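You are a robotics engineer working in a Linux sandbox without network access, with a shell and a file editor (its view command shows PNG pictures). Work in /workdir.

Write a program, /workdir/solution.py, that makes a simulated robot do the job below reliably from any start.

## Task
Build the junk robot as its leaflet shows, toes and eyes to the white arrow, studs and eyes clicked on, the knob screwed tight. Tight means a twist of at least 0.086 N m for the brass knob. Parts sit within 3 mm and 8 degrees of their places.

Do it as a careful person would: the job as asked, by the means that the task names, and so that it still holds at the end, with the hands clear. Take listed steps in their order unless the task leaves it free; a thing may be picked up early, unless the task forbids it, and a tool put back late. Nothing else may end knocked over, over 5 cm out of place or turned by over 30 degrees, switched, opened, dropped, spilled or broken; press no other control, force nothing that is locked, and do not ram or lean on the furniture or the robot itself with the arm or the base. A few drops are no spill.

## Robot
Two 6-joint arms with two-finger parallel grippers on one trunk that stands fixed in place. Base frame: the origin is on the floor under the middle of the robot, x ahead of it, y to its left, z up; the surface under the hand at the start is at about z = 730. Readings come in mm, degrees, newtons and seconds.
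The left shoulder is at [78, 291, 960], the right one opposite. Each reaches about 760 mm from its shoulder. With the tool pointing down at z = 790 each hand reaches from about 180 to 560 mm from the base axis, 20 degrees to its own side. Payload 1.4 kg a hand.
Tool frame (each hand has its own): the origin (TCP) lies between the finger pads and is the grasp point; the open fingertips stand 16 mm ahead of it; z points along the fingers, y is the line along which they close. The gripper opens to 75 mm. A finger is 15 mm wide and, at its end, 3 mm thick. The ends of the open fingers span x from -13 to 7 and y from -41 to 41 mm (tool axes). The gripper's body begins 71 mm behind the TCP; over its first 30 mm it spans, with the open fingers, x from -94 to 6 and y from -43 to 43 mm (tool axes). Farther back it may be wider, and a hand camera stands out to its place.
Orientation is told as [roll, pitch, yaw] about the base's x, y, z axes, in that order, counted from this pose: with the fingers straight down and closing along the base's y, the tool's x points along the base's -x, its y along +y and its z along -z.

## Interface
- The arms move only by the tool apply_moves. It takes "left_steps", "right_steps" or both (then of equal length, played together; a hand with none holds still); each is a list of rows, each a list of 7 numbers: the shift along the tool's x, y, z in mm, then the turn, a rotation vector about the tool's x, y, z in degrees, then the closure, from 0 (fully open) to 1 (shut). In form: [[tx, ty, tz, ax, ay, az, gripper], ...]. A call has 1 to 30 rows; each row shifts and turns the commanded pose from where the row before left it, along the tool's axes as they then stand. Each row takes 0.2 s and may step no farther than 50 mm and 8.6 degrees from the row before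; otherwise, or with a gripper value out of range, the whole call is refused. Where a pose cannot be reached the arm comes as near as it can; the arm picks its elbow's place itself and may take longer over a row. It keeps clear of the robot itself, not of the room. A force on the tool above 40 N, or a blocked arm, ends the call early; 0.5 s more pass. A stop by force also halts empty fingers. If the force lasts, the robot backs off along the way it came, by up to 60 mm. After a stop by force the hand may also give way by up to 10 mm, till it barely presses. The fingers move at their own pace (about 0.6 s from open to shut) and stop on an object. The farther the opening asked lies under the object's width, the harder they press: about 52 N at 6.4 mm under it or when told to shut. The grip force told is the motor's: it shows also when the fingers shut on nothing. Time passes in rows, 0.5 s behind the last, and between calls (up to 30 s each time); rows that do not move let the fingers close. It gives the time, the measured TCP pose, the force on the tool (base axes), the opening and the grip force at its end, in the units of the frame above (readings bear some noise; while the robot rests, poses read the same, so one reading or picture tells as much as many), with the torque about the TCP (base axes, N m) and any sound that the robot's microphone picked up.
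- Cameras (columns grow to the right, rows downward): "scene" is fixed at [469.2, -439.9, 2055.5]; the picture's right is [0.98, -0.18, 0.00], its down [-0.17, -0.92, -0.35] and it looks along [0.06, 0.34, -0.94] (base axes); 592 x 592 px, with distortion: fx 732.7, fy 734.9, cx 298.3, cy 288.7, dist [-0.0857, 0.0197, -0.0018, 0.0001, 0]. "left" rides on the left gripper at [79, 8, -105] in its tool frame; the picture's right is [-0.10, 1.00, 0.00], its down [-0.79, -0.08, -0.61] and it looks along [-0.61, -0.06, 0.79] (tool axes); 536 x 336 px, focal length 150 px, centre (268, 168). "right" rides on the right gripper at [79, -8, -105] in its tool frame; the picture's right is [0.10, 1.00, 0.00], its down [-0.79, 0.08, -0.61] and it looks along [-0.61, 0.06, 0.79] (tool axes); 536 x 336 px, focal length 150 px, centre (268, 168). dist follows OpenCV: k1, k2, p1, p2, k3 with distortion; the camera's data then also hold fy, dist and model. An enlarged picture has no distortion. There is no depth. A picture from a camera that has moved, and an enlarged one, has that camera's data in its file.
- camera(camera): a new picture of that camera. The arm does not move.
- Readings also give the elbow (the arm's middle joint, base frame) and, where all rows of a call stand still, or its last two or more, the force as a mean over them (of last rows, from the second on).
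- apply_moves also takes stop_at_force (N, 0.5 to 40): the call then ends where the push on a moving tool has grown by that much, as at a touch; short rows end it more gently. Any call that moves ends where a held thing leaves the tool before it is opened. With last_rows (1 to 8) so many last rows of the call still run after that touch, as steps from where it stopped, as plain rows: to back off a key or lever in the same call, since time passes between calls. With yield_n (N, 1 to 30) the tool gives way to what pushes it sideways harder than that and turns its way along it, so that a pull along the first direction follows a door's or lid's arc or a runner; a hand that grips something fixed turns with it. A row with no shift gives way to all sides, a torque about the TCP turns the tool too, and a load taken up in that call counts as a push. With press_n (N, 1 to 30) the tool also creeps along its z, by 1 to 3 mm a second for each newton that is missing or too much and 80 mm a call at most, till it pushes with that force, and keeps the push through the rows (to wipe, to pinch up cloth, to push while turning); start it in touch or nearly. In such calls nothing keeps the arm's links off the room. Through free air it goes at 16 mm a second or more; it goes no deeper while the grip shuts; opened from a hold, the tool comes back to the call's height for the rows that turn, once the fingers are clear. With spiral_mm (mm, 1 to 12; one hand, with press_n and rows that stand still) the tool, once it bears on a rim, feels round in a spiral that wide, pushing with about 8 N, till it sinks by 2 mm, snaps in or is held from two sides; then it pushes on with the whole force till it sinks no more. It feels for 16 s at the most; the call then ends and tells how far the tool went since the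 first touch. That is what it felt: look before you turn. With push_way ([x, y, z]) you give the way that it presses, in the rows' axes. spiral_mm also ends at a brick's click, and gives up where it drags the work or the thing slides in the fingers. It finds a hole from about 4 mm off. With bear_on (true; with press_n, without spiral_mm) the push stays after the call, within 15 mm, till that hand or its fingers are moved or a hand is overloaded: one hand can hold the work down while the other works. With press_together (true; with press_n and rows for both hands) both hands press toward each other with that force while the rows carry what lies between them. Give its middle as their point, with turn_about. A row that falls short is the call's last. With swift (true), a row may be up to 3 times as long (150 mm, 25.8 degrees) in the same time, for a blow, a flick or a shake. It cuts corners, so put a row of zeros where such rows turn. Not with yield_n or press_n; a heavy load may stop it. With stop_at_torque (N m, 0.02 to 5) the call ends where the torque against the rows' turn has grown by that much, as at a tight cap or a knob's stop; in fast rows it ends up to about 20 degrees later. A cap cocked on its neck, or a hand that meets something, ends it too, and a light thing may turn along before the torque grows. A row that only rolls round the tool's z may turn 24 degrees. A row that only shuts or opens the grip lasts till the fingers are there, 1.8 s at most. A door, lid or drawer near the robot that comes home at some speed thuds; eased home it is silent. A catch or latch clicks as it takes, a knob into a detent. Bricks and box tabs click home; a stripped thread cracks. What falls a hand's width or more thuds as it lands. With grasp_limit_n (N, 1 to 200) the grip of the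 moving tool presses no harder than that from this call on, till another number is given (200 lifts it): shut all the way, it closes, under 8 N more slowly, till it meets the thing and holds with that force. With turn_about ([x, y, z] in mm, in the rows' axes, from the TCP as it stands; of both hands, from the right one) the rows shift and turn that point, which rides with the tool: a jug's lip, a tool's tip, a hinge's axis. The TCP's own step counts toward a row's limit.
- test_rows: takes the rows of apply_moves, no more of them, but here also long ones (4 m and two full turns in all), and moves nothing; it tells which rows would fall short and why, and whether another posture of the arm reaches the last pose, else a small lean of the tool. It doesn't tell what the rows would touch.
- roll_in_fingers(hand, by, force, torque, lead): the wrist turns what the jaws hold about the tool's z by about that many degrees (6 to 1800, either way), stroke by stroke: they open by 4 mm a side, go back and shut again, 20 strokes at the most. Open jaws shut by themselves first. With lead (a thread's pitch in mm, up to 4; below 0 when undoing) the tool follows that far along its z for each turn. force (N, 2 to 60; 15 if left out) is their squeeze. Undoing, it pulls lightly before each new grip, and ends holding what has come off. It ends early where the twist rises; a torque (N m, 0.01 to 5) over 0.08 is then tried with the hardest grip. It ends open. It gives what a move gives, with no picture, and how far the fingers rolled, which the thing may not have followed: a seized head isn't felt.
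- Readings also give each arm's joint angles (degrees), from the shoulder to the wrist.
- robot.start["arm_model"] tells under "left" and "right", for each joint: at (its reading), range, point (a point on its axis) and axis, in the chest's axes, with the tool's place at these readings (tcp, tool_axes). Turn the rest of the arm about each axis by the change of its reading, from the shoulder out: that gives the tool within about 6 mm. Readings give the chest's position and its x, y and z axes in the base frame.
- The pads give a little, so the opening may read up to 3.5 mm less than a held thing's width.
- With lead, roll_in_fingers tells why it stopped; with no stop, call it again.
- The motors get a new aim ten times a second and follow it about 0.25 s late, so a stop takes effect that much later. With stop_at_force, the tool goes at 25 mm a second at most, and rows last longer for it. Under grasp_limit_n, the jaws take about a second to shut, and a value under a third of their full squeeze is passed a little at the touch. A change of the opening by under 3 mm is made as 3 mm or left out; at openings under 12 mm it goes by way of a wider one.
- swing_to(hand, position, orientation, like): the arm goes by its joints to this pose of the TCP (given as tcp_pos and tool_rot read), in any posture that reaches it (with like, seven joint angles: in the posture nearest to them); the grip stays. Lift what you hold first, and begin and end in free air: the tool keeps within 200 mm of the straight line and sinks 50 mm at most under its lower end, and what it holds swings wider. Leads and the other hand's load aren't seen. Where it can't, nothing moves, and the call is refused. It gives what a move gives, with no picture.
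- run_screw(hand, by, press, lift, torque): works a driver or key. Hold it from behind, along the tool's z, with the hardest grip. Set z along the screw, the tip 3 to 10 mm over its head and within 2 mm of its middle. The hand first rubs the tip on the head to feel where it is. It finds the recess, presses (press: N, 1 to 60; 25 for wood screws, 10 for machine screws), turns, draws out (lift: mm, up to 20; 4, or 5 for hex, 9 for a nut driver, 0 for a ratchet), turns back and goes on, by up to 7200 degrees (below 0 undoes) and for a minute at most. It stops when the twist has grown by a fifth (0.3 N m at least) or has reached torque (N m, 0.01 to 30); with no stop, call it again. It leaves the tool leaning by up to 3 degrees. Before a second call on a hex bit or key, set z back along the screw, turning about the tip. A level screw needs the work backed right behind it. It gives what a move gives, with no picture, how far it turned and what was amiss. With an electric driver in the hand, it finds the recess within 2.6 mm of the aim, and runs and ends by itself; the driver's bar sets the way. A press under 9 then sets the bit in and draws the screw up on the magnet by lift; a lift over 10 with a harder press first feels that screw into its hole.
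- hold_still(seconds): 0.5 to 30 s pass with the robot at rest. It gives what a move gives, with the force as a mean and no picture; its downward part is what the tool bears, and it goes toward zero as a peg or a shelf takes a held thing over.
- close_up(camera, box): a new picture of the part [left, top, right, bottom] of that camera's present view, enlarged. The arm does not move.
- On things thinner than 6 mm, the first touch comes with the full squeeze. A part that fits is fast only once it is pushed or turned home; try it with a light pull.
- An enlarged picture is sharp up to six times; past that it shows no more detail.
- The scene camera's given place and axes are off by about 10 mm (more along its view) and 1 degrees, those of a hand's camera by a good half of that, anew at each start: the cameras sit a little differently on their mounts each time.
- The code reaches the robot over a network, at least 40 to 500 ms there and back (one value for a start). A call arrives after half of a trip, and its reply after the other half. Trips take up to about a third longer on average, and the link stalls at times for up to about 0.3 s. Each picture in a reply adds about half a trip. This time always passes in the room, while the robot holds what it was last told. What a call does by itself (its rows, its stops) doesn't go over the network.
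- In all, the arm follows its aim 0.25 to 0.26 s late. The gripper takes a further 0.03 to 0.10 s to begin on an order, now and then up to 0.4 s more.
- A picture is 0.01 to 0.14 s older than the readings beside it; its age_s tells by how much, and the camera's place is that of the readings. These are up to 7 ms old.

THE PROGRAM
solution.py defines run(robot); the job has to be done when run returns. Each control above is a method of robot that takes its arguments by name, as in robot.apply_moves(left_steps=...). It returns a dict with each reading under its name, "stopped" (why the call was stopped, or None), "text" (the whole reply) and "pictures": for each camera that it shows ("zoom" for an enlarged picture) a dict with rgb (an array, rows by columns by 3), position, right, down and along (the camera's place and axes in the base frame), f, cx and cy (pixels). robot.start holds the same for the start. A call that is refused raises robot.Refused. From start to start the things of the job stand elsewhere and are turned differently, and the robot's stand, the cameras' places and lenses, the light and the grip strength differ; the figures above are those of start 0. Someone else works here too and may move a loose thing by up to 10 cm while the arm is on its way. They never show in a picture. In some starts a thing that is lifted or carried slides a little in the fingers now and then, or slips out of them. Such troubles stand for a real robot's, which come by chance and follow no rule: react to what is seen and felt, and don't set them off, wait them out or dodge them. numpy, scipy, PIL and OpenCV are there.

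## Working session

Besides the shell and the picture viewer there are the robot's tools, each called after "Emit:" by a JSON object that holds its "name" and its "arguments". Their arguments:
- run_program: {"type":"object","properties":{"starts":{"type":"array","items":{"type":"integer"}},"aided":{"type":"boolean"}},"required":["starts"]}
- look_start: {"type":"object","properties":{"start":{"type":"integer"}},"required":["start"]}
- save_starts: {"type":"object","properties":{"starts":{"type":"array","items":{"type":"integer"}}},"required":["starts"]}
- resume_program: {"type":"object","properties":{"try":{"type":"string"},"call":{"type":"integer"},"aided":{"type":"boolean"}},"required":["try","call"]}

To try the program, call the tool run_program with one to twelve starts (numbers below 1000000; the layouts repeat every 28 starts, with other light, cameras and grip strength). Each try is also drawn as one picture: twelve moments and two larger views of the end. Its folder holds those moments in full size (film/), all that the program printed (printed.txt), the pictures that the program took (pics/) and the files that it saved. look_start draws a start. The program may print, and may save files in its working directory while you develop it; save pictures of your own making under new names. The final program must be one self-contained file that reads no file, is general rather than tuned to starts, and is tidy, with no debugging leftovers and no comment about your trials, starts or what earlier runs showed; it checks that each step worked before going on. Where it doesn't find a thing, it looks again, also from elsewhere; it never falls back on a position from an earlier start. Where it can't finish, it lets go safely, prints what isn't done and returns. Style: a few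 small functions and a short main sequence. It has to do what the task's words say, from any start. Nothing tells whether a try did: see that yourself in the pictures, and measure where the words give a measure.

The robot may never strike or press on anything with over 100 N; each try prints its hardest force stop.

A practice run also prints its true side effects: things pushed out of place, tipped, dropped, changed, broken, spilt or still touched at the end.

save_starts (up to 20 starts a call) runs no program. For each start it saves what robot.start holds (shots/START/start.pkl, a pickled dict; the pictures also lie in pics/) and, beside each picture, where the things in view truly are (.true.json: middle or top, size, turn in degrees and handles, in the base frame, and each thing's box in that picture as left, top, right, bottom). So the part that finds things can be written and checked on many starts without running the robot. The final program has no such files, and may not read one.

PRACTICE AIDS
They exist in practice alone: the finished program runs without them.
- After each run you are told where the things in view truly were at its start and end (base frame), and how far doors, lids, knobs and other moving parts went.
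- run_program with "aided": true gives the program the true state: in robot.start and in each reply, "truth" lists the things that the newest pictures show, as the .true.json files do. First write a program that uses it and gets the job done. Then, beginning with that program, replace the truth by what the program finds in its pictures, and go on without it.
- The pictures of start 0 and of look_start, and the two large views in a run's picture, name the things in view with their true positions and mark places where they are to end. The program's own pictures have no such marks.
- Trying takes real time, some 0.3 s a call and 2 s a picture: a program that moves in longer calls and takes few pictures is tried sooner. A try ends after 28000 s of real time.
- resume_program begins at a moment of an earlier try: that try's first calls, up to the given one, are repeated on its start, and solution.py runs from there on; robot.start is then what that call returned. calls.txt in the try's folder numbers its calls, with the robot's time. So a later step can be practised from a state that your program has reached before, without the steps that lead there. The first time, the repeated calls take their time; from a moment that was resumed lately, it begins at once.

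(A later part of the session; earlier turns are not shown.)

```bash
cd /workdir/dev; cat src/9b_skill.py; cat lab.py | head -120
```

```text
# ---------------------------------------------------------------- handling parts

SLIPS = [(), (-3, 0), (3, 0), (-7, 0), (7, 0), (0, -12), (0, 12), (0, -24), (0, 24)]


def locate_hand(cell, arm, point):
    """Correct an arm's pose, and that of the work, on what its camera sees around a point."""
    view, marks = arm.camera.view(point, 130), [cell.board] + cell.resting()
    play = {part: doubt for part, doubt in ((cell.stand, flat(0.5, 1)), (cell.head, flat(0.01, 3))) if part in cell.built()}
    fit([view], marks, {arm.camera: spread(1.2, 0.3)} | play, cell.screens(), (8, 4, 3))
    arm.believe_camera()
    snap("hand", cell, [view], marks)
    notice_changes(cell, view)


def look_at(cell, point, radius, part=None, earlier=()):
    """A picture of a place by the hand that sees it best, from another side than an earlier one. Its camera is a copy."""
    loose, screens = not (part and part.carrier), cell.resting(part) + [cell.board]
    across = point - earlier[0].camera.T[:3, 3] if earlier else 0 * Z if loose else part.T[:3, 2]
    choices = [(*viewpoint(cell, arm, point, across, screens + other.bodies(), other.whole(), loose), arm)
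               for arm, other in (cell.arms, cell.arms[::-1])]
    _, q, arm = max(choices, key=lambda c: c[0])
    if q is None:
        raise Blocked("a part lies where no hand can look at it")
    travel(cell, arm, q)
    locate_hand(cell, arm, point)
    view = arm.camera.view(point, radius)
    view.camera = copy(view.camera)
    return view


def identify(cell, views, guess):
    """The score and the posed kind of part that best explain what two pictures show where a guess lies."""
    def refined(body):
        second = copy(views[1])
        second.camera = copy(second.camera)
        for doubt, reaches in ((1, (30, 10, 5)), (0.5, (8, 4, 3))):
            free = {body: doubt * spread(2, 120 / body.shape.radius), second.camera: doubt * spread(0.7, 0.1)}
            score = fit([views[0], second], [body], free, screens, reaches)[0]
        return score * (0.6 + 0.4 * colour_match([views[0], second], body, screens)), body

    screens = cell.resting() + [cell.board]
    alike = [k for k in dict.fromkeys(p.shape for p in cell.parts if not p.carrier) if 0.6 < k.radius / guess.shape.radius < 1.6]
    rivals = [body for _, body in proposals(cell, views[0], alike, screens)
              if overlap(body, guess) or body.shape is guess.shape and norm(body.centre - guess.centre) < 25]
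    trials = [refined(body) for body in rivals + [copy(guess)]]
    for attempt in range(50):
        trials.sort(key=lambda t: -t[0])
        if trials[0][0] > 0.7 - 0.006 * attempt:
            break
        body = copy(trials[RANDOM.integers(min(3, len(trials)))][1])
        flip = [0 * X, X, Y, Z][attempt % 4] * np.pi
        body.T = body.T @ about(body.shape.centre, flip) @ about(body.shape.centre, RANDOM.normal(0, 0.25, 3))
        trials.append(refined(body))
    log("  tried", attempt, [(b.shape.name[-4:], round(float(s), 2), int(angle(b.T[:3, 2], Z) / DEG)) for s, b in trials[:12:2]])
    return max(trials, key=lambda t: t[0])


def examine(cell, part):
    """Look at a part from two sides to settle how it lies, and whether it is what it was taken for."""
    guess, views = Body(part.shape, part.T), []
    for _ in range(2):
        part.T = guess.T
        views.append(look_at(cell, guess.centre, 1.3 * part.shape.radius + 14, part, views))
    part.T = None
    score, body = identify(cell, views, guess)
    log("examined", part.shape.name, score, body.centre, body.centre - guess.centre)
    snap("exam", cell, views, [body])
    if score < 0.28 or body.shape is not part.shape:
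        cell.phantoms.append(guess)
    if score >= 0.28:
        turn_right_way(views, body, cell.resting())
        part = min((p for p in [part, *cell.parts] if p.shape is body.shape and not p.carrier), key=lambda p: (p.T is not None, p.sure))
        part.T, part.sure = levelled(cell, body), True


def levelled(cell, body):
    """A body's pose, laid flat on the ground if it is nearly so."""
    up = body.T[:3, 2] * np.sign(body.T[2, 2])
    T = about(body.centre, np.cross(up, Z)) @ body.T
    points = apply(T, body.shape.corners)
    drop = (ground(cell, points) - points[:, 2]).max()
    return shift(Z * drop) @ T if angle(up, Z) < 3.5 * DEG and abs(drop) < 4 else body.T


def searching(cell):
    """Pictures of the table: the scene camera's, then the hands', beginning where the first shows least."""
    park(cell)
    view, cell.phantoms = survey(cell), []
    notice_changes(cell, view)
    spots = [[x, y, 0] for y in (-110, 70, -200, 200) for x in (-240, -80, 80, 240)]
    spots = apply(cell.board.T, spots + RANDOM.uniform(-30, 30, (len(spots), 3)) * [1, 1, 0])
    shown = [visible(cell.scene.T[:3, 3], spot + box((-40, 40), (-40, 40), (8,)), cell.screens()).mean() for spot in spots]
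    yield view
    for n in np.argsort(np.add(shown, np.linspace(0, 0.6, len(spots)))):
        with suppress(Blocked):
            yield look_at(cell, spots[n], 110)


def look_round(cell, wanted):
    """Bring what is known of the loose parts up to date, searching with the hands while a wanted kind is missing."""
    for view in searching(cell):
        for _ in range(4):
            recognise(cell, view)
            for part in cell.loose():
                if part.T is not None and not part.sure:
                    with suppress(Blocked):
                        examine(cell, part)
        cell.changed = False
        if not any(p.T is None and p.shape in wanted for p in cell.parts):
            return


def measure(cell, arm, part, doubt):
    """Correct a resting part's pose, and the hand's own, on the hand's picture of it."""
    if part.T is None:
        raise Trouble(f"the {part.shape.name} has been moved")
    before, turn, bodies = part.T, doubt * min(50 / part.shape.radius, 2), [part]
    free = {part: flat(doubt, turn) if abs(part.T[2, 2]) > 0.9999 else spread(doubt, turn), arm.camera: spread(0.5, 0.15)}
    if part.carrier:
        free = {part: spread_in(part.T, [0.1, 0.1, 0.7], [0.1, 0.1, 0.01 if part.shape.plain else turn]),
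                arm.camera: spread(1.2, 0.3)}
    if part.rides(cell.stand):
        bodies += cell.built(part)
    view = arm.camera.view(part.centre + 40 * Z * (part is cell.stand), part.shape.radius + 10 + 15 * (len(bodies) > 1))
    score = fit([view], bodies, free, cell.screens(), (int(doubt * min(14, 500 / part.shape.radius)) + 4, 6, 3))[0]
    arm.believe_camera()
    log("  sees", score, colour_match([view], part, cell.screens()), twist(before, part.T) / spread(1, 1))
    snap("see", cell, [view], bodies)
    if max(score, agreement(view, part, cell.screens()) - 0.04) < 0.26 - 0.04 * min(part.doubts, 3):
        part.T, part.sure, part.doubts = before, False, part.doubts + 1
        raise Trouble(f"the {part.shape.name} does not lie as expected")
    if part in cell.loose() and turn_right_way([view], part, cell.screens()):
        raise Trouble(f"the {part.shape.name} lies the other way round")


def reach_for(cell, grip, part):
    """Bring the open fingers round a part."""
    arm = grip.arm
    spare = next((s for s in (24, 18) if room(cell, grip, part.T, None, s + 4) > 1), 12)
    set_fingers(cell, arm, min(grip.width + spare, 75))
    travel(cell, arm, arm.solve(shift(Z * 25) @ part.T @ grip.local))
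    locate_hand(cell, arm, part.centre)
    for height, doubt in ((7, 2.0), (0, 0.7)):
        measure(cell, arm, part, doubt)
        arm.go(shift(Z * height) @ part.T @ grip.local, 10, free=height > 0)
    arm.trim(part.T @ grip.local, [Z * 12], Z, 1.2, 0.9)


def pick(cell, grip, part):
    """Take hold of a part."""
    arm = grip.arm
    reach_for(cell, grip, part)
    arm.grip(0, grasp_limit_n=FIRM)
    log("  gap", arm.gap, grip.width, arm.force)
    if abs(arm.gap - grip.width) > 4.5:
        raise Trouble(f"the {part.shape.name} is not between the fingers")
    arm.held, arm.clicks = part, 0
    part.attach(arm.camera)
    part.T = shift(-arm.T[:3, 1] * (arm.hold @ grip.local)[1, 3]) @ part.T


def check_hold(cell, arm):
    """Measure how the part sits in the fingers."""
    def attempt(slip):
        part.T, doubt = slipped(arm, *slip), 2 if slip else 1
        score = fit([view], [part], {part: slipping(arm, doubt)}, cell.screens(), (20 * doubt, 8 * doubt, 6, 3))[0]
        return score - norm(np.array(slip)) / 400

    part, before = arm.held, arm.held.local
    view = arm.camera.view(part.centre, part.shape.radius + 10)
    score = keep_best([part], attempt, SLIPS, 0.5)
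    log("  hold", score, twist(arm.mount @ before, arm.hold) / spread(1, 1))
    snap("hold", cell, [view], [part])
    if score < 0.25 or arm.gap < 2:
        part.local = before
        raise Trouble(f"the {part.shape.name} has slipped")


def slipped(arm, depth=0, swing=0):
    """The held part's pose had it moved as the hand's own camera hardly shows: along its sight, or round between the pads."""
    T = about(apply(arm.T, 11 * Z), arm.T[:3, 1] * swing * DEG) @ arm.held.T
    return shift(depth * unit(T[:3, 3] - arm.camera.T[:3, 3])) @ T


def slipping(arm, doubt):
    """The spread of a held part's pose: between the pads it slides and swings more easily than across them."""
    return spread_in(arm.T, [1.5, 0.7, 1.5], np.array([2, 3, 2]) * min(1, 40 / arm.held.shape.radius)) * doubt ** 2


def lift(cell, grip, part):
    log("take", part.shape.name, grip.arm.side, "lean", angle(grip.local[:3, 2], -Z) / DEG * np.sign(-grip.local[2, 0]), part.centre)
    pick(cell, grip, part)
    grip.arm.go(shift(Z * 25) @ grip.arm.T, 12)
    check_hold(cell, grip.arm)
    grip.local = inv(grip.arm.hold)


def let_go(cell, arm, carrier=None):
    """Open the fingers as far as there is room."""
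    part, gap = arm.held, arm.gap
    part.attach(carrier)
    arm.held = None
    if part is cell.stand:
        part.T = pose(rot(Z * heading(part.T[:, 0])), [*part.T[:2, 3], cell.board.T[2, 3]])
    arm.grip(next((gap + s for s in (18, 12) if clearance(fingers(arm.T, gap + s + 3), cell.resting(part)) > 0), gap + 8))


def withdraw(cell, arm):
    """Draw a hand back into the open."""
    way = escape(arm, arm.q, cell.obstacles(arm) + cell.other(arm).whole())[1:]
    if way:
        arm.glide(way, 10)


def lay_down(cell, arm, T):
    part = arm.held
    travel(cell, arm, arm.solve(shift(Z * 18) @ T @ inv(arm.hold)))
    locate_hand(cell, arm, part.centre)
    with suppress(Trouble):
        check_hold(cell, arm)
    arm.go(shift(-Z) @ T @ inv(arm.hold), 7, free=False)
    log("  laid", twist(T, part.T) / spread(1, 1), arm.force)
    let_go(cell, arm)
    part.T, part.regrips = shift((part.centre - apply(T, part.shape.centre)) * [1, 1, 0]) @ T, part.regrips + 1
    withdraw(cell, arm)
    if abs(T[2, 2]) > 0.9999:
        measure(cell, arm, part, 2.0)
    else:
        part.sure, cell.changed = False, True


def hover(cell, arm, part, T, gap):
    """Bring the fingertips to just over a pose in which they are at a part. Returns that pose, newly measured."""
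    set_fingers(cell, arm, gap)
    travel(cell, arm, arm.solve(shift(Z * 22) @ T))
    before = part.centre
    locate_hand(cell, arm, part.centre)
    measure(cell, arm, part, 2.0)
    T = shift(part.centre - before) @ T
    arm.go(shift(Z * 9) @ T, 8)
    if part.carrier:
        with suppress(Trouble):
            measure(cell, arm, part, 1.0)
    arm.trim(shift(Z * 9) @ T, [Z * 16], Z, 1.2, 6)
    return T


def drag(cell, part, arm, start, pull):
    """Rake a part along with the fingertips, then look where it has got to."""
    log("drag", part.shape.name, arm.side, start[:3, 3], pull, arm.solve(start) / DEG)
    start = shift(Z * -10) @ hover(cell, arm, part, start, rake_gap(part))
    arm.go(start, 8, free=False)
    arm.glide([arm.solve(shift(step) @ start) for step in np.linspace(0, pull, 6)], 8, False)
    arm.go(shift(Z * 45) @ arm.T, 12)
    part.T = None
    look_round(cell, [part.shape])


def move_aside(cell, part):
    """Pick a part up and lay it down in easy reach, upright or else as it lies. Returns whether that can be done."""
    holds = free_grips(cell, part, 12)
    for rests in (None, [part.T[:3, :3]]) if holds else ():
        grip, place = way_aside(cell, part, holds, rests)
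        if grip:
            lift(cell, grip, part)
            lay_down(cell, grip.arm, place)
            return True
    return False


def bring_near(cell, part):
    """Do one thing that makes a part easier to take: move it, drag it, or clear a neighbour away."""
    def hinders(other):
        T, other.T = other.T, None
        takeable = free_grips(cell, part, 1) or best_drag(cell, part)
        other.T = T
        return bool(takeable)

    if part.regrips < 6 and move_aside(cell, part):
        return
    if way := best_drag(cell, part) or best_drag(cell, part) or best_drag(cell, part, True):
        return drag(cell, part, *way)
    neighbours = sorted(cell.loose(), key=lambda p: norm(p.centre - part.centre) - p.shape.radius)[:4]
    neighbours = [p for p in neighbours if p is not part and p.sure and p.regrips < 3]
    if not any(move_aside(cell, p) for p in sorted(neighbours, key=hinders, reverse=True)):
        raise Trouble(f"the {part.shape.name} is out of reach")


def gather(cell):
    """Bring near those parts that would be out of reach behind the finished robot."""
    for _ in range(10):
        cell.fixed.append(Body(TOWER, cell.stand.T))
        hidden = [p for p in cell.loose() if p is not cell.tin and p.sure and len(free_grips(cell, p, 2)) < 2]
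        cell.fixed.pop()
        if not hidden:
            return
        bring_near(cell, min(hidden, key=lambda p: (not free_grips(cell, p, 1), awkwardness(cell, p, p.T))))


def turn_stand(cell, wanted):
    """Slide the stand round on the spot, by the lid of the tin."""
    stand = cell.stand
    for _ in range(6):
        plans = ((*turning_grip(cell, stand, wanted, pull), pull) for pull in (drawn_in(cell), 0 * X))
        grip, turn, pull = next((plan for plan in plans if plan[0]), [None] * 3) if abs(wanted) > 7 * DEG else [None] * 3
        if grip is None:
            return
        log("turn stand", grip.arm.side, turn / DEG, wanted / DEG, pull)
        pick(cell, grip, stand)
        arm, start = grip.arm, stand.T
        if any(pull):
            arm.go(shift(pull) @ arm.T, 6, free=False)
        arm.circle(stand.T[:3, 3], turn, 12)
        let_go(cell, arm)
        measure(cell, arm, stand, 2.5)
        withdraw(cell, arm)
        wanted -= turn + wrap(heading(stand.T[:, 0]) - heading(start[:, 0]) - turn)
    raise Trouble("the stand does not turn")


"""dev harness: call counting, checkpoints, overlays"""
from dv import *
import traceback,io
cv2.setNumThreads(1)
SHAPES={id(v):k for k,v in vars(main).items() if isinstance(v,Shape)}
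class Bot:
    cap=limit=1e9
    def __init__(s,robot): s._r=robot;s.n=0;s.start=robot.start;s.Refused=robot.Refused;s.clock=0;s.last=None
    def __getattr__(s,name):
        def f(**k):
            if s.n>s.limit or time.time()-T0>s.cap: raise Stop()
            s.n+=1
            try: r=getattr(s._r,name)(**k)
            except s.Refused: _log('REFUSED',name);raise
            s.clock=r.get('clock',s.clock);s.last=r
            for l in r['text'].split('\n'):
                if any(w in l.lower() for w in('sound','heard','click','thud','crack','short','meet')): _log('SOUND',l[:200])
            return r
        return f
BOT=None;OUT=None
class Pk(pickle.Pickler):
    def persistent_id(s,o): return 'bot' if isinstance(o,Bot) else SHAPES.get(id(o)) if isinstance(o,Shape) else None
class Un(pickle.Unpickler):
    def persistent_load(s,k): return BOT if k=='bot' else getattr(main,k)
def ckpt(*o):
    Pk(open(f'ck{BOT.n}.pkl','wb')).dump((BOT.n,o));_log(f'== ckpt clock {BOT.clock:.0f} cpu {time.process_time():.0f} real {time.time()-T0:.0f}')
def load(path):
    n,o=Un(open(path,'rb')).load()
    if BOT: BOT.n=n
    return o
def begin(robot):
    global BOT,T0;BOT=Bot(robot);T0=time.time();os.makedirs('ov',exist_ok=True);os.makedirs('st',exist_ok=True);return BOT
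def _snap(tag,cell,views,bodies):
    Image.fromarray(np.hstack([label(draw(v,bodies,cell.screens())[:336],f'{BOT.n} {tag}') for v in views])).save(f'ov/{BOT.n:04}_{tag}.jpg',quality=88)
def _log(*a): print(f'#{BOT.n if BOT else 0}',*[np.round(x,2) if isinstance(x,(float,np.floating,np.ndarray)) else x for x in a],flush=True,file=OUT)
main.snap=snap=_snap;main.log=log=_log
def pack(v): return dict(rgb=v.rgb,f=v.f,cx=v.middle[0]+.5,cy=v.middle[1]+.5,T=v.camera.T.copy(),cam=v.camera.name,gain=v.camera.gain.copy())

_play,_glide=Arm.play,Arm.glide
def _rec(x): pickle.dump(x,open('moves.pkl','ab'))
def play(s,commands,**o):
    q,t=s.q,s.told;r=_play(s,commands,**o)
    _rec(dict(n=BOT.n,side=s.side,q0=q,told=t,cmd=np.array(commands),q1=s.q,f=s.force,m=r[s.side+'_moment'],held=s.held and s.held.shape.name,o=o,by=sys._getframe(1).f_code.co_name,goal=getattr(s,'_goal',None),lead=s.lead.copy(),stopped=r['stopped']));s._goal=None
    return r
def glide(s,way,*a,**o):
    s._goal=(way[-1],a,o);return _glide(s,way,*a,**o)
Arm.play,Arm.glide=play,glide
def resume(robot,path):
    global CELL;begin(robot);cell,seats=load('/workdir/runs/'+path);CELL=cell
    return cell,seats

_zoom=Camera.zoom;CELL=None
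_init=Cell.__init__
def init(s,r):
    global CELL;_init(s,r);CELL=s
Cell.__init__=init
class Pk2(Pk):
    def persistent_id(s,o): return 'Z' if isinstance(o,np.ndarray) and o.size>50000 else Pk.persistent_id(s,o)
def zoom(s,*a):
    v=_zoom(s,*a)
    if CELL and os.path.isdir('st'):
        Pk2(open(f'st/{BOT.n}.pkl','wb')).dump((CELL,s.name,v.f,v.middle,cv2.imencode('.png',v.rgb)[1].tobytes()))
    return v
Camera.zoom=zoom
def up(cell):
    for a in cell.arms:
        if not hasattr(a,'aim'): a.aim=frames(a.told)[-1]
    return cell
def state(run,*ns,frozen=False):
    """cell as it was at the last of these pictures, and the views"""
    o=[Un(open(f'/workdir/runs/{run}/st/{n}.pkl','rb')).load() for n in ns];cell=o[-1][0]
    cam=lambda c,name:next(x for x in [c.scene]+[a.camera for a in c.arms] if x.name==name)
    return cell,[View(dict(rgb=cv2.imdecode(np.frombuffer(png,np.uint8),1),f=f,cx=m[0]+.5,cy=m[1]+.5),cam(c if frozen else cell,name)) for c,name,f,m,png in o]


class Stop(BaseException): pass
def whole(robot,path=None,which=None,cap=115):
    """the whole job with checkpoints; the long log goes to log.txt"""
    global OUT;import resource
    OUT=open('log.txt','w');notes=[];Bot.cap=cap*60
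    def say(*a):
        if sys.exc_info()[1] is not None and not isinstance(sys.exc_info()[1],(Trouble,Stop)): traceback.print_exc(file=OUT);notes.append('BUG')
        _log('!!',*a);notes.append(f'#{BOT.n} '+' '.join(map(str,a)).replace('Trying again: ','').replace('the ','')[:48])
    main.print=say;done=0
    try:
        if path: cell,seats=resume(robot,path)
        else: cell=Cell(begin(robot));seats=cell.seats;get_ready(cell);ckpt(cell,seats)
        for s in agenda(seats) if which is None else [seats[i] for i in which]:
            _log('==== seat',seats.index(s),s.kind.name);Bot.limit=BOT.n+500
            try: persist(cell,mount,s);done+=1
            except (Trouble,Stop):
                say('GAVE UP',s.kind.name);Bot.limit=1e9;cell.changed=True
                if s.kind not in (STUD,COG,LIMB,EYEBALL) or seats[-1].part or time.time()-T0>Bot.cap: break
            ckpt(cell,seats)
        persist(cell,park)
    except Stop: notes.append('TIME CAP')
    except Exception: traceback.print_exc(file=OUT);OUT.flush();notes.append(traceback.format_exc(limit=-1)[-300:])
    print('; '.join(notes)[-500:]);print(f'done {done} cpu {time.process_time():.0f} real {time.time()-T0:.0f} MB {resource.getrusage(0).ru_maxrss//1024}')
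def moves(run):
    f=open(f'/workdir/runs/{run}/moves.pkl','rb');o={}
    try:
        while 1: m=pickle.load(f);o[m['n']]=m
    except EOFError: return o
```

```bash
cd /workdir/dev; cat src/9a_plan.py
```

```text
# ---------------------------------------------------------------- choosing grips

FRONT = rot(X * np.pi / 2)


class Seat:
    """Where a part belongs: on which host, at what pose there, and how far its peg stands out from that."""

    def __init__(self, kind, host, place, peg, R=EYE):
        self.kind, self.host, self.local, self.peg = kind, host, pose(R, place), peg
        self.level, self.part, self.fast, self.pressed, self.play = R[2, 2] < 0.5, None, False, False, 4.5 * DEG
        self.turns = [(pose(rot(Z * spin * DEG)) @ about(kind.centre, Y * flip), 0 if kind.plain else abs(spin) / 140)
                      for spin in range(-kind.swing, kind.swing + 1, 15) for flip in (0, np.pi)[:1 + kind.ends_alike]]

    def at(self, out=0.0):
        """The part's pose when it is so far out along the peg."""
        return self.host.T @ self.local @ shift(Z * out)

    def from_tip(self, part):
        """Where a part's hole is, seen from the tip of the peg."""
        return apply(inv(self.at(self.peg)), part.T[:3, 3])


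class Grip:
    """One way for an arm to take a part: the tool's pose in the part's frame, and the width there."""

    def __init__(self, arm, local, width):
        self.arm, self.local, self.width = arm, local, width


def tool_on(point, bearing, lean):
    """The tool's pose, in a part's frame, for taking it at a point."""
    R = rot(Z * (bearing + 90) * DEG) @ rot(-Y * lean * DEG) @ DOWN
    return pose(R, point - R @ [3 * -R[2, 0] - 0.5, 0, 11 if point[2] < 15 else 6])


@cache
def catalogue(kind):
    """All grips on a kind of part: tool poses, widths, and a number shared by those that differ only by its symmetry."""
    def closes_freely(T):
        return clearance(fingers(T, width + 1) + [Body(HAND, T)], part, 1) > 0 and clearance(fingers(T, width + 8), part, 3) > 2.2

    entries, part = [], [Body(kind, np.eye(4))]
    for point, width, bearings, *tilt in kind.grips:
        tilt = about(np.array(point), Y * sum(tilt) * DEG)
        for bearing in [0] if bearings is ALL_ROUND else np.r_[bearings, np.add(bearings, 180)]:
            for lean in np.arange(-180, 180, 7.5):
                tools = (tilt @ shift(Z * up) @ tool_on(point, bearing, lean) for up in np.arange(0, 4, 0.7))
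                tool = next(filter(closes_freely, tools), None)
                spins = () if tool is None else np.arange(0, 360, 15) * DEG if bearings is ALL_ROUND else [0]
                entries += [(pose(rot(Z * spin)) @ tool, width, len(entries) + n * (not kind.plain))
                            for n, spin in enumerate(spins)]
    return [np.array(column) for column in zip(*entries)]


class Chances:
    """What each grip of the catalogue costs each arm on a part that lies at T, leaving aside what is around it."""

    def __init__(self, cell, kind, T):
        self.arms, self.T, (self.tools, self.widths, _) = cell.arms, T, catalogue(kind)
        upward = T[2] @ self.tools
        i = np.flatnonzero((abs(upward[:, 1]) < 0.55) & (upward[:, 2] < -0.45))
        tools, spans = T @ self.tools[i], np.ones((len(i), 1, 3))
        spans[:, 0, 1] = self.widths[i] / 2 + 7
        tips = box((-7, 6), (-1, 1), (16,)) * spans @ tools[:, :3, :3].swapaxes(1, 2) + tools[:, None, :3, 3]
        self.lifts, self.costs = np.zeros(len(upward)), np.full((2, len(upward)), np.inf, np.float32)
        self.lifts[i] = lifts = (ground(cell, tips) + 1.8 - tips[..., 2]).max(1, initial=0)
        tools[:, 2, 3] += lifts
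        for costs, arm in zip(self.costs, cell.arms):
            costs[i] = (0.7 * arm.strain(tools) + 0.3 * arm.strain(shift(Z * 25) @ tools)
                        + 1.2 * (1 + tools[:, 2, 2]) + abs(tools[:, 2, 1]) + np.where(lifts < 5, 0.1 * lifts, np.inf))
        self.costs = (self.costs + 0.3 * (self.widths != self.widths[0])).ravel()

    def grip(self, n):
        side, n = divmod(n, len(self.tools))
        return Grip(self.arms[side], shift(self.T[2, :3] * self.lifts[n]) @ self.tools[n], self.widths[n])

    def ranked(self):
        return [(self.costs[n], self.grip(n)) for n in np.argsort(self.costs)[:np.isfinite(self.costs).sum()]]


def room(cell, grip, T, part, spare):
    """The clearance of an arm that has a part at T between its fingers, with spare mm of opening."""
    bodies = grip.arm.bodies(grip.arm.solve(T @ grip.local), grip.width + spare, False)
    return clearance(bodies, cell.obstacles(grip.arm, part), 9)


def crowding(cell, grip, T, part):
    """How unwelcome a grip is for what lies around it."""
    gaps = []
    for height in (0, 8, 25):
        gaps.append(room(cell, grip, shift(Z * height) @ T, part, 12))
        if gaps[-1] < len(gaps):
            return np.inf
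    return 0.15 * (9 - gaps[1])


def seat_costs(arm, tools, seat):
    """What it costs an arm to seat a part with each of its turns and each of these grips, leaving aside what is around."""
    turns, extra = map(np.array, zip(*seat.turns))
    tip, tools = seat.at(seat.peg + 12), turns[:, None] @ tools
    slant = np.arcsin(unit(tip[:3, 3] - arm.shoulder) @ tip[:3, 2])
    strains = arm.strain(tip @ tools.reshape(-1, 4, 4)).reshape(tools.shape[:2])
    return strains + 2 * (1 + tools[..., 2, 2]) ** 2 + 4 * slant ** 2 + extra[:, None] + norm(tools[..., :2, 3]) ** 2 / 1000


def mountings(cell, grip, part, seat):
    """The cheapest way to seat a part held so: cost, the part's turn on the seat, and how far out it is let go."""
    best, costs = (np.inf, None, None), seat_costs(grip.arm, grip.local, seat)[:, 0]
    fall = np.clip(seat.peg - 20, 0, 40)
    for n in np.argsort(costs):
        if costs[n] >= min(best[0], 5):
            break
        turn, reached, least = seat.turns[n][0], np.inf, np.inf
        for out in [*np.linspace(seat.peg + 12, 6, int(seat.peg / 15) + 2), 0]:
            T = seat.at(out) @ turn
            if leeway(grip.arm.solve(T @ grip.local)) < 0 or (gap := room(cell, grip, T, part, 6)) < (3 if out and fall else 0.5):
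                break
            reached, least = out, min(least, gap) if out else least
        cost = costs[n] + (reached / 30 if fall else 3 * np.exp(-least / 2.5))
        if reached <= fall and cost < best[0]:
            best = cost, turn, reached
    return best


def awkwardness(cell, part, T):
    """How bad a place is for a part: far from both shoulders, close to the trunk or close to other things."""
    body = Body(part.shape, T)
    far = min(norm((body.centre - arm.shoulder)[:2]) for arm in cell.arms)
    cramped = 30 - clearance([body], cell.resting(part), 30) + 0.4 * max(0, 150 - norm((body.centre - cell.stand.centre)[:2]))
    return max(far - 520, 0) / 30 + max(310 - body.centre[0], 0) / 20 + cramped / 15 + on_edge(cell, body)


def free_places(cell, part, rests=None, most=250):
    """Poses in which a part could be laid on the board, clear of the others; upright, unless other rests are given."""
    kind, places, others = part.shape, [], cell.resting(part)
    rests = rests or [EYE, DOWN][:1 + kind.ends_alike]
    for _ in range(10 * most):
        R = rot(Z * RANDOM.uniform(0, 2 * np.pi)) @ rests[RANDOM.integers(len(rests))]
        spot = apply(cell.board.T, [*RANDOM.uniform(-1, 1, 2) * (BOARD.pieces[0].half[:2] - min(kind.radius, 45) - 8), 0])
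        T = pose(R, spot - R @ kind.centre * [1, 1, 0] - Z * (kind.corners @ R[2]).min())
        if norm((spot - cell.stand.centre)[:2]) > 110 and clearance([Body(kind, T)], others) > 14:
            places.append(T)
        if len(places) == most:
            break
    return places


def cheapest_chain(steps, finish):
    """The cheapest (place, grip) pairs that lead from place 0 to a finish: take, lay down, take, and so on."""
    levels = [finish]
    for _ in range(2 * (len(steps) > 1)):
        levels.append((steps[1:] + (steps[1:] + levels[-1]).min(1)[:, None]).min(0) + 0.8)
    hops = np.argmin([(steps[0] + level).min() for level in levels])
    chain = [(0, np.argmin(steps[0] + levels[hops]))]
    for level in levels[:hops][::-1]:
        place = 1 + np.argmin(steps[1:, chain[-1][1]] + (steps[1:] + level).min(1))
        chain += [(place, chain[-1][1]), (place, np.argmin(steps[place] + level))]
    return chain


def way_to_seat(cell, part, seat, places):
    """The cost of bringing a part to its seat, the first grip, and where that lays it down (None: on the seat)."""
    chances, (tools, _, sorts) = [Chances(cell, part.shape, T) for T in [part.T] + places], catalogue(part.shape)
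    steps, sorts = np.float32([c.costs for c in chances]), np.r_[sorts, sorts + len(sorts)]
    finish = np.float32([seat_costs(arm, tools, seat).min(0) for arm in cell.arms]).ravel()
    best, checked = (9.0, None, None), set()

    def cost():
        return sum(steps[pair] for pair in chain) + 0.4 * (len(chain) - 1) + finish[last]

    for attempt in range(400):
        chain = cheapest_chain(steps, finish)
        last = chain[-1][1]
        if cost() > best[0] - 0.1 - 0.005 * attempt:
            break
        for place, n in set(chain) - checked:
            extra = crowding(cell, chances[place].grip(n), chances[place].T, part)
            steps[place, n] += extra
            steps[place] += min(extra, 0.1) * (place > 0)
        if sorts[last] not in checked:
            finish[sorts == sorts[last]] = mountings(cell, chances[chain[-1][0]].grip(last), part, seat)[0]
        checked |= {*chain, sorts[last]}
        if cost() < best[0]:
            best = cost(), chances[0].grip(chain[0][1]), chances[chain[1][0]].T if len(chain) > 1 else None
    return best


def way_to_right(cell, part):
    """The cost, the grip and the place for laying a toppled part down as upright as may be; from there it settles by itself."""
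    kind, tilt = part.shape, part.shape.tilt(part.T)
    turns = [rot(axis * by * DEG) for axis in (Y, X)[:2 - kind.plain] for by in range(-180, 180, 15)]
    places = free_places(cell, part, [R for R in turns if 55 * DEG < tilt - kind.tilt(R) < 125 * DEG] + [EYE] * int(tilt < 1), 700)
    here, there = Chances(cell, kind, part.T), [Chances(cell, kind, T) for T in places]
    costs = here.costs + [c.costs + 2.5 * kind.tilt(c.T) + awkwardness(cell, part, c.T) / 2 for c in there]
    at_start = cache(lambda n: crowding(cell, here.grip(n), part.T, part))
    for place, n in zip(*np.unravel_index(np.argsort(costs, axis=None)[:min(np.isfinite(costs).sum(), 20000)], costs.shape)):
        if at_start(n) < np.inf and crowding(cell, here.grip(n), shift(Z) @ places[place], part) < np.inf:
            return 3 + kind.tilt(places[place]), here.grip(n), places[place]
    return 9.0, None, None


def next_move(cell, seat):
    """Which part to take, by which grip (None: it has to be brought near first), and where to lay it for a new grip."""
    loose = [part for part in cell.loose(seat.kind) if part.sure]
    if not loose:
        raise Trouble(f"no {seat.kind.name} is in sight")
    plans = [(*way_to_seat(cell, part, seat, []), part) for part in loose]
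    for part in loose * int(min(plan[0] - plan[3].regrips for plan in plans) > 2.2):
        plans.append((*way_to_seat(cell, part, seat, free_places(cell, part)), part))
        if seat.kind.tilt(part.T) > 50 * DEG and min(plan[0] for plan in plans) > 4:
            plans.append((*way_to_right(cell, part), part))
    cost, grip, T, part = min(plans, key=lambda plan: (plan[0], awkwardness(cell, plan[3], plan[3].T)))
    log("  plan", cost)
    return part, grip, T


def way_aside(cell, part, holds, rests=None):
    """The best of these grips (with their costs) for laying a part down in easy reach, and where; or None twice."""
    places = np.array(free_places(cell, part, rests))
    bad = np.array([awkwardness(cell, part, T) + max(T[0, 3] + 60 - cell.stand.T[0, 3], 0) / 150 for T in places])
    bad += angle(places[:, :3, 0], cell.stand.T[:3, 0]) / 2 * (part.shape is HEAD)
    bad += 9 * (norm(places[:, :3, 3] - part.T[:3, 3]) < 80) * (not part.carrier)
    costs = np.array([cost + bad + grip.arm.strain(places @ grip.local) for cost, grip in holds])
    for n in np.argsort(costs, axis=None)[:min(np.isfinite(costs).sum(), 300)]:
        grip, T = holds[n // len(places)][1], places[n % len(places)]
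        if crowding(cell, grip, shift(Z * 2 * bool(part.carrier)) @ T, part) < 0.8:
            return grip, T
    return None, None


def free_grips(cell, part, most):
    """Some grips, with their costs, that take a part where it lies."""
    found = []
    for cost, grip in Chances(cell, part.shape, part.T).ranked():
        cost += crowding(cell, grip, part.T, part) if len(found) < most else np.inf
        found += [(cost, grip)] * int(cost < np.inf)
    return found


def good_pulls(cell, part):
    """Shifts that would slide a part to a better place, with their costs."""
    now, pulls, others = awkwardness(cell, part, part.T), [], cell.resting(part)
    gap, level = clearance([part], others, 3), ground(cell, apply(part.T, part.shape.corners)).max()
    for _ in range(500):
        pull = rot(Z * RANDOM.uniform(0, 2 * np.pi)) @ X * RANDOM.uniform(20, 130)
        way = [Body(part.shape, shift(step) @ part.T) for step in np.linspace(pull / 8, pull, 8)]
        levels = ground(cell, np.array([body.centre for body in way]))
        cost = awkwardness(cell, part, way[-1].T) + norm(pull) / 150 + (levels.min() < level)
        if cost < now - 0.1 and levels.max() <= level and beyond_board(cell, way[-1].centre) < 45:
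            pulls.append((cost + 2 * (clearance(way, others, 3) < gap - 1), pull))
    return pulls


def fingertips_at(arm, point, lean, roll):
    """A pose, drawn at random, in which the fingertips are at a point; they lean by so many degrees and roll by up to so many."""
    corners, (aside, share) = box((-6.5, 5.5), (0,), (16,)), RANDOM.uniform(-1, 1, 2)
    R = rot(Z * (heading(point - arm.shoulder) + 0.5 * aside)) @ rot(-Y * lean * DEG) @ DOWN @ rot(Z * share * roll * DEG)
    return pose(R, point - R @ corners[np.argmin(corners @ R[2])])


def tip_room(cell, arm, T, gap, part):
    """The clearance of an arm whose fingers are at T, apart from the part that they touch."""
    q = arm.solve(T)
    return clearance(arm.bodies(q, gap), cell.obstacles(arm, part), 10) if leeway(q) > DEG else 0


def rake_gap(part):
    """The opening at which both fingers catch a part; they pass on either side of a spring arm's coil."""
    return (0.6 if part.shape is LIMB else 0.4) * part.shape.grips[0][1]


def bites(part, T, way):
    """How deep the edge of each finger would get into a part that stood still while they go from T along a way."""
    edges = apply(T, [[[5, s * (rake_gap(part) / 2 + 1), z] for z in (16, 12, 8)] for s in (1, -1)])
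    points = apply(inv(part.T), edges[:, None] + np.arange(3, 19, 2)[:, None, None] * way).reshape(-1, 3)
    return -np.min([piece.distance(points) for piece in part.shape.pieces], 0).reshape(2, -1).min(1)


def rakes(cell, part, bold):
    """Ways, drawn at random, to hook the fingers' edges over a part's far rim: cost, arm, tool pose and the way they rake.

    Bold ones may go aslant, and catch the part with the very tip of one finger.
    """
    skin, gap = apply(part.T, part.shape.skin[:, :3]), rake_gap(part)
    for arm in cell.arms * (500 + 10000 * bold):
        top = apply(part.T, part.shape.grips[RANDOM.integers(len(part.shape.grips))][0])
        top[2] = skin[norm((skin - top)[:, :2]) < 8, 2].max() - 1
        lean = np.interp(norm((top - arm.shoulder)[:2]), [380, 730], [0, 64 - 3 * bold]) + RANDOM.uniform(-10, 10)
        T = fingertips_at(arm, top + bold * RANDOM.normal([0, 0, -3], 3), lean, 75) @ shift(Z * RANDOM.uniform(4 - 8 * bold, 16))
        slant = bold * RANDOM.uniform(-0.6, 0.6)
        way, depths = rot(Z * slant) @ unit(T[:3, 0] * [1, 1, 0]), top[2] - apply(T, [[6, s * gap / 2, 16] for s in (1, -1)])[:, 2]
        if depths.min() < 0.5 or leeway(arm.solve(T)) < 0 or tip_room(cell, arm, shift(Z * 2) @ T, gap, part) < 1:
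            continue
        behind = (shift(-way * by) @ T for by in np.arange(6, 60, 1.5))
        T = next((P for P in behind if clearance(fingers(P, gap), [part], 3) > 1.5), None)
        if T is not None and all(tip_room(cell, arm, shift(Z * up) @ T, gap, part) > 1 + up / 8 for up in (0, 22)):
            yield arm.strain(T) - bites(part, T, way).clip(0, 5).sum() / 8 + abs(T[2, 1]) + abs(slant), arm, T, way


def best_drag(cell, part, bold=False):
    """An arm, a tool pose and a shift by which the fingertips rake a part to a better place; or None."""
    starts = list(rakes(cell, part, bold))
    trials = [(cost + extra + arm.strain(shift(pull) @ T) + 3 * angle(way, pull), arm, T, pull)
              for cost, pull in good_pulls(cell, part) for extra, arm, T, way in starts if angle(way, pull) < 25 * DEG]
    trials = [(cost - depths.clip(0, 5).sum() / 6, arm, T, pull) for cost, arm, T, pull in sorted(trials, key=lambda t: t[0])[:3000]
              if (depths := bites(part, T, unit(pull))).max() > 1.5]
    for _, arm, T, pull in sorted(trials, key=lambda t: t[0]):
        if all(tip_room(cell, arm, shift(step) @ T, rake_gap(part), part) > 0.5 for step in np.linspace(pull, pull / 6, 6)):
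            return arm, T, pull
    return None


def handy_grips(cell, kind):
    """The usual grips on a kind of part that can take it somewhere on the bare board."""
    spots = RANDOM.uniform(-1, 1, (150, 3)) * [220, 135, 0]
    chances = [Chances(cell, kind, cell.board.T @ pose(rot(Z * RANDOM.uniform(0, 2 * np.pi)), spot)) for spot in spots]
    costs, (_, widths, sorts), grips = np.array([c.costs for c in chances]), catalogue(kind), {}
    for n in np.argsort(costs.min(0))[:(costs.min(0) < 1.2).sum()]:
        place, sort = chances[costs[:, n].argmin()], (n // len(sorts), sorts[n % len(sorts)])
        grip = place.grip(n)
        if sort not in grips and grip.width == widths[0]:
            if clearance(grip.arm.hand(place.T @ grip.local, grip.width), cell.fixed, 1) >= 1:
                grips[sort] = grip
    return list(grips.values())


def drawn_in(cell):
    """The pull that brings a far stand nearer to the arms, as far as there is room; it stays within 40 mm of its first place."""
    inward = min(((arm.shoulder - cell.site) * [1, 1, 0] for arm in cell.arms), key=norm)
    pull = cell.site + unit(inward) * np.clip(norm(inward) - 440, 0, 40) - cell.stand.T[:3, 3]
    for share in (1, 0.6, 0.3) * int(norm(pull) > 12):
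        body = Body(STAND, shift(share * pull) @ cell.stand.T)
        if clearance([body], cell.loose()) > 8 and beyond_board(cell, body.centre) < -65:
            return share * pull * [1, 1, 0]
    return 0 * X


def best_turn(cell, seat):
    """By how much to turn the stand so that an arm works well at a seat."""
    stand, start, best = cell.stand, cell.stand.T, (np.inf, 0)
    grips, senses, pull = handy_grips(cell, seat.kind), {-1, 0, 1}, drawn_in(cell)
    for turn in sorted(np.arange(-260, 270, 10) * DEG, key=abs):
        stand.T, bother = shift(pull * (turn != 0)) @ start @ pose(rot(Z * turn)), 0.4 * (turn != 0) + 0.25 * abs(turn)
        if bother + 0.4 > best[0] or turn and len(free_grips(cell, stand, 2)) < 2:
            senses.discard(np.sign(turn))
        if np.sign(turn) in senses:
            grips.sort(key=lambda grip: seat_costs(grip.arm, grip.local, seat).min())
            costs = sorted(min(mountings(cell, grip, None, seat)[0], 4) for grip in grips[:12])
            best = min(best, (bother + np.mean(costs[:4]), turn))
    stand.T = start
    log("  best turn", best[0], best[1] / DEG)
    return best[1]


def free_turn(cell, grip, part, wanted, pull):
    """How much of a wanted turn about its own axis a grip can give a part, after a pull."""
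    start, reached = part.T, 0
    for turn in [None] * any(pull) + [*np.linspace(0, wanted, int(abs(wanted) / (8 * DEG)) + 2)]:
        part.T = start if turn is None else shift(pull) @ start @ pose(rot(Z * turn))
        if leeway(grip.arm.solve(part.T @ grip.local)) < 3 * DEG or room(cell, grip, part.T, part, 14) < 2.5:
            break
        reached = turn
    part.T = start
    return reached or 0


def turning_grip(cell, part, wanted, pull=0 * X):
    """The grip that turns a part most of the wanted way, if there is any, and how far that is."""
    trials = [(cost + 3 * abs(wanted - turn) + norm(apply(grip.local, 6 * Z)[:2]) / 50, grip, turn)
              for cost, grip in Chances(cell, part.shape, part.T).ranked()
              if (turn := free_turn(cell, grip, part, wanted, pull))]
    return min(trials, key=lambda t: t[0], default=(0, None, 0))[1:]


def viewpoint(cell, arm, point, across, screens, work, steep=False):
    """The worth of the best posture for seeing a point square to a direction, from above if steep; and that posture."""
    spots, obstacles = point + 7 * np.vstack([EYE, -EYE, 0 * X]), cell.obstacles(arm) + work
    best = -np.inf, None
    for n in range(4000):
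        if n > 300 and best[0] > 0.95 + 0.4 * steep * (2 * any(across) - 1) - n / 2500:
            break
        bearing = heading(point - arm.shoulder) + RANDOM.uniform(-1.2, 1.2)
        aside, distance = rot(Z * bearing) @ Y * RANDOM.uniform(-0.4, 0.4), RANDOM.uniform(150, 300 + 160 * (n > 600))
        q = aiming(arm, point + aside * distance, distance, bearing, *RANDOM.uniform([-10, 5], [95, 35]) * DEG) if n else arm.q
        if n > 200 and n % 3 == 0 and best[1] is not None:
            q = best[1] + RANDOM.normal(0, [4, 5, 5, 7, 9, 20]) * DEG
        camera = arm.tool(q) @ arm.mount
        if n and leeway(q) < 0 or min(arm.tool(q)[2, 3], camera[2, 3]) < BOARD_LEVEL + (65 if n else 55):
            continue
        sight = point - camera[:3, 3]
        worth = min(np.sin(angle(sight, across)), 0.85) + steep * min(-unit(sight)[2], 0.85) - norm(sight) / 400
        worth -= 0.2 + 0.15 * arm.strain(arm.tool(q)) if n else 0
        if worth + 1 > best[0] and angle(sight, camera[:3, 2]) < 40 * DEG:
            worth += visible(camera[:3, 3], spots, screens + arm.bodies(q)).mean()
            if worth > best[0] and clearance(arm.bodies(q), obstacles, 20) >= (20 if n else 13):
                best = worth, q
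    return best


def watch(cell, worker, postures, point):
    """Bring the other arm's camera to see, from another side, a point that an arm works at."""
    own = point - (worker.tool(postures[0]) @ worker.mount)[:3, 3]
    work, screens = [b for q in postures for b in worker.whole(q)], cell.resting() + worker.bodies(postures[0], laden=False)
    for _ in range(3):
        q = viewpoint(cell, cell.other(worker), point, own, screens, work)[1]
        if q is not None:
            with suppress(Blocked):
                return move(cell, cell.other(worker), q)
    raise Blocked("no place from which to watch")
```

```bash
cd /workdir/dev; cat smoke.py t_turn2.py; grep -h '!!' ../runs/034_start*/log.txt | sed 's/#[0-9]* //' | sort | uniq -c | sort -rn | head -50; tail -n2 ../runs/034_start*/printed.txt | cut -c1-300
```

```text
"""kinematic fake robot that shows the believed world: catches python errors"""
from t_plan import *
import lab
RGB={n:tuple(float(x) for x in np.clip(np.exp(np.array([c[0],0,c[1]])-(c[0]+c[1])/3+np.clip((c[3]+c[4])/2,-1.5,1))*140-12,0,255)) for n,c in COLOURS.items()}
class Sim:
    Refused=KeyError
    def __init__(s,k):
        s.cell=world(k);s.start=Fake(k).start;s.q={a.side:a.q for a in s.cell.arms};s.c=dict(s.q);s.gap=dict(left=75,right=75);s.last={}
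    def reply(s,**k):
        r=dict(heard="snap"*int(min(s.gap.values())<3 or any(46<g<47 for g in s.gap.values())),stopped=None,text='',clock=0,**k)
        for a in s.cell.arms:
            T=frames(s.q[a.side])[-1];r.update({a.side+'_tcp_pos':T[:3,3]+a.shoulder,a.side+'_tool_rot':Rotation.from_matrix(T[:3,:3]@DOWN).as_euler('xyz',degrees=True),a.side+'_finger_gap':s.gap[a.side],a.side+'_contact_force':[0,0,0],a.side+'_moment':[0,0,.2],a.side+'_grasp_force':0})
        return r
    def swing_to(s,hand,**k): s.c[hand]=s.q[hand];return s.reply()
    def hold_still(s,**k): return s.reply()
    def apply_moves(s,**k):
        for a in s.cell.arms:
            for r in k.get(a.side+'_steps',[]):
                r=np.array(r);assert norm(r[:3])<50 and norm(r[3:6])<8.6 and 0<=r[6]<=1,r
                c=s.c[a.side]=joints(frames(s.c[a.side])[-1]@pose(rot(r[3:6]*DEG),r[:3]));s.q[a.side]=np.clip(s.q[a.side],c-FRICTION,c+FRICTION);g=75*(1-r[6])
                if g<s.gap[a.side] and not a.held:
                    P=np.vstack([apply(inv(a.tool(s.q[a.side]))@p.T,p.shape.skin[:,:3]) for p in s.cell.resting()]);P=P[(abs(P[:,1])<s.gap[a.side]/2)&(P[:,2]<16)&(P[:,2]>-20)&(abs(P[:,0])<7)]
                    g=max(g,np.ptp(P[:,1]) if len(P) else 0)
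                if not a.held or g>s.gap[a.side]: s.gap[a.side]=g
        return s.reply()|({'stopped':'torque'} if k.get('stop_at_torque',0)>.11 else {})
    def close_up(s,camera,box):
        cam={'scene':s.cell.scene,'left':s.cell.arms[0].camera,'right':s.cell.arms[1].camera}[camera];z=cam.size[0]/(box[2]-box[0]);d=cam.data
        p=dict(rgb=np.full((*cam.size[::-1],3),(80,110,90),np.uint8),f=d['f']*z,cx=(d['cx']-box[0])*z,cy=(d['cy']-box[1])*z);v=View(p,cam)
        s.last.update({q:q.T for q in s.cell.parts if q.T is not None})
        paint(v,[s.cell.board],p['rgb'],RGB);paint(v,[b for b in s.cell.screens() if b is not s.cell.board]+[Body(q.shape,shift([-30,-20,0])@s.last[q]) for q in s.cell.parts if q.T is None],p['rgb'],RGB|{'any':(170,110,70)})
        return s.reply(pictures={'zoom':p})
_fit=main.fit
def fit(views,bodies,free,*a,**k):
    L=[b.local for b in free];r=_fit(views,bodies,free,*a,**k)
    if sys._getframe(1).f_code.co_name in('proposals','examine'): return r
    for b,l in zip(free,L): b.local=l
    return np.maximum(r,.9)
main.fit=fit;main.pupil_shown=main.heel_shown=lambda *a:0
_cm=main.colour_match
main.colour_match=lambda *a:_cm(*a) if sys._getframe(1).f_code.co_name in('credit','examine') else max(_cm(*a),.5)
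def fake(k):
    s=Sim(k);os.makedirs('/workdir/tmp/smoke',exist_ok=True);os.chdir('/workdir/tmp/smoke');bot=begin(s);main.snap=lambda*a:0;lab._rec=lambda x:0;main.log=lab._log
    for o in [s.cell.scene,*s.cell.arms,*[a.camera for a in s.cell.arms]]: o.robot=bot
    for a in s.cell.arms: park(s.cell,a)
    return s.cell
if __name__=='__main__':
    cell=fake(int(sys.argv[1]));seats=cell.seats;a,b=map(int,sys.argv[2:4])
    for s in seats[:a]: s.part=p=cell.loose(s.kind)[0];p.T=s.at();p.attach(s.host)
    cell.parts[5].sure=False;look_round(cell,[SHOE])
    _s=main.screw
    def screw(c,s): s.part.T=s.at(1);_s(c,s)
    main.screw=screw
    for s in agenda(seats)[a:b]: mount(cell,s)
    import resource;print(resource.getrusage(0).ru_maxrss//1024)
    print('smoke ok')
from t_plan import *
def check(k):
    cell=world(k);st=cell.stand;seats=cell.seats;t0=time.process_time()
    for s in seats[:7]: s.part=p=cell.loose(s.kind)[0];p.T=s.at();p.attach(s.host)
    cell.site=st.T[:3,3];print(k,'d %.0f'%min(norm((a.shoulder-cell.site)[:2]) for a in cell.arms),end=': ')
    def turn(cell,w):
        for _ in range(6):
            if abs(w)<7*DEG: return
            g,t,pull=next((p for p in((*turning_grip(cell,st,w,pull),pull) for pull in (drawn_in(cell),0*X)) if p[0]),[None]*3)
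            if g is None: print('<STUCK %.0f>'%(w/DEG),end='');return
            st.T=shift(.8*pull)@st.T@pose(rot(Z*t));w-=t;print(f'<{g.arm.side[0]}{t/DEG:.0f}'+(f' p{norm(pull):.0f}' if any(pull) else '')+'>',end='')
    main.turn_stand=turn
    for s in seats[7:13]:
        prepare(cell,s);print(s.kind.name[-3:],'%.1f'%[l for l in LOG if l[0]=='  best turn'][-1][1],end=' ',flush=True)
        s.part=p=cell.loose(s.kind)[0];p.T=s.at();p.attach(s.host)
    print('cpu %.0f'%(time.process_time()-t0))
for k in eval(sys.argv[1]): check(k)
     15 !! Trying again: the spring arm is out of reach
      8 !! Trying again: no eye is in sight
      7 !! Trying again: the brass knob does not lie as expected
      5 !! Trying again: the spring arm does not lie as expected
      5 !! Trying again: the eye does not show on its peg
      4 !! Trying again: the left arm falls short
      4 !! Trying again: the copper shoe is not home
      2 !! Trying again: the tea tin lies the other way round
      2 !! Trying again: the spring arm is not between the fingers
      2 !! Trying again: the iron stand does not lie as expected
      2 !! Trying again: stopped in row 8 (left hand): the held thing left the tool; the commanded pose is now the measured one
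      2 !! Trying again: no tea tin is in sight
      2 !! GAVE UP spring arm
      2 !! GAVE UP eye
      1 !! Trying again: the tea tin does not lie as expected
      1 !! Trying again: the shoulder stud does not lie as expected
      1 !! Trying again: the right arm would pass its limits
      1 !! Trying again: the left arm has met something
      1 !! Trying again: the copper shoe does not lie as expected
      1 !! Trying again: the copper shoe cannot be seated as it is held
      1 !! Trying again: the brass knob cannot be seated as it is held
      1 !! Trying again: stopped in row 8 (right hand): the held thing left the tool; the commanded pose is now the measured one
      1 !! Trying again: stopped in row 7 (left hand): the held thing left the tool; the commanded pose is now the measured one
      1 !! Trying again: stopped in row 6 (right hand): the held thing left the tool; the commanded pose is now the measured one
      1 !! Trying again: stopped in row 6 (left hand): the held thing left the tool; the commanded pose is now the measured one
      1 !! Trying again: stopped in row 4 (left hand): the force on the tool passed its limit at 40 N (the readings are from after the stop); the commanded pose is now the measured one
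      1 !! Trying again: stopped in row 12 (right hand): the held thing left the tool; the commanded pose is now the measured one
      1 !! Trying again: no way to take the spring arm
      1 !! Trying again: no free way for the right arm
      1 !! GAVE UP copper shoe
      1 !! GAVE UP brass knob
==> ../runs/034_start147/printed.txt <==

done 27 cpu 316 real 5351 MB 211

==> ../runs/034_start150/printed.txt <==
#241 left arm falls short; #877 right arm would pass its limits; #1267 no eye is in sight; #1322 no eye is in sight; #1378 no eye is in sight; #1432 no eye is in sight; #1486 no eye is in sight; #1539 no eye is in sight; #1594 no eye is in sight; #1647 no eye is in sight; #1647 GAVE UP eye
done 26 cpu 620 real 6501 MB 274

==> ../runs/034_start151/printed.txt <==
#237 left arm falls short; #263 left arm falls short
done 27 cpu 312 real 4572 MB 261

==> ../runs/034_start153/printed.txt <==
#807 left arm has met something; #1580 spring arm is not between fingers
done 27 cpu 333 real 4832 MB 280

==> ../runs/034_start159/printed.txt <==
e as expected; #996 stopped in row 6 (left hand): held thing left to; #1393 brass knob does not lie as expected; #1419 brass knob does not lie as expected; #1446 brass knob does not lie as expected; #1472 brass knob does not lie as expected; #1501 brass knob does not lie as expected; #1529 brass kno
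done 19 cpu 362 real 3359 MB 250

==> ../runs/034_start163/printed.txt <==
1278 spring arm is out of reach; #1290 spring arm is out of reach; #1302 spring arm is out of reach; #1314 spring arm is out of reach; #1314 GAVE UP spring arm; #1362 iron stand does not lie as expected; #2104 spring arm is out of reach; #2117 spring arm is out of reach; #2129 spring arm is out of r
done 24 cpu 761 real 6356 MB 266

==> ../runs/034_start164/printed.txt <==
#543 no tea tin is in sight; #590 no tea tin is in sight; #896 spring arm does not lie as expected; #988 spring arm does not lie as expected; #1314 eye does not show on its peg; #1396 eye does not show on its peg; #1473 eye does not show on its peg; #1546 eye does not show on its peg; #1623 eye does
done 26 cpu 566 real 6581 MB 218

==> ../runs/034_start165/printed.txt <==
#292 copper shoe is not home; #390 copper shoe is not home; #492 copper shoe is not home; #608 copper shoe is not home; #657 GAVE UP copper shoe
done 0 cpu 137 real 1416 MB 257

==> ../runs/034_start166/printed.txt <==
#152 stopped in row 7 (left hand): held thing left to; #242 copper shoe does not lie as expected; #554 stopped in row 8 (left hand): held thing left to; #785 stopped in row 6 (right hand): held thing left t; #1600 spring arm is not between fingers; #1632 spring arm does not lie as expected
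done 27 cpu 341 real 4806 MB 283

==> ../runs/034_start167/printed.txt <==
#202 stopped in row 8 (left hand): held thing left to; #646 tea tin lies other way round; #661 tea tin lies other way round; #801 tea tin does not lie as expected; #1114 no free way for right arm; #1840 spring arm does not lie as expected
done 27 cpu 414 real 6016 MB 225
```

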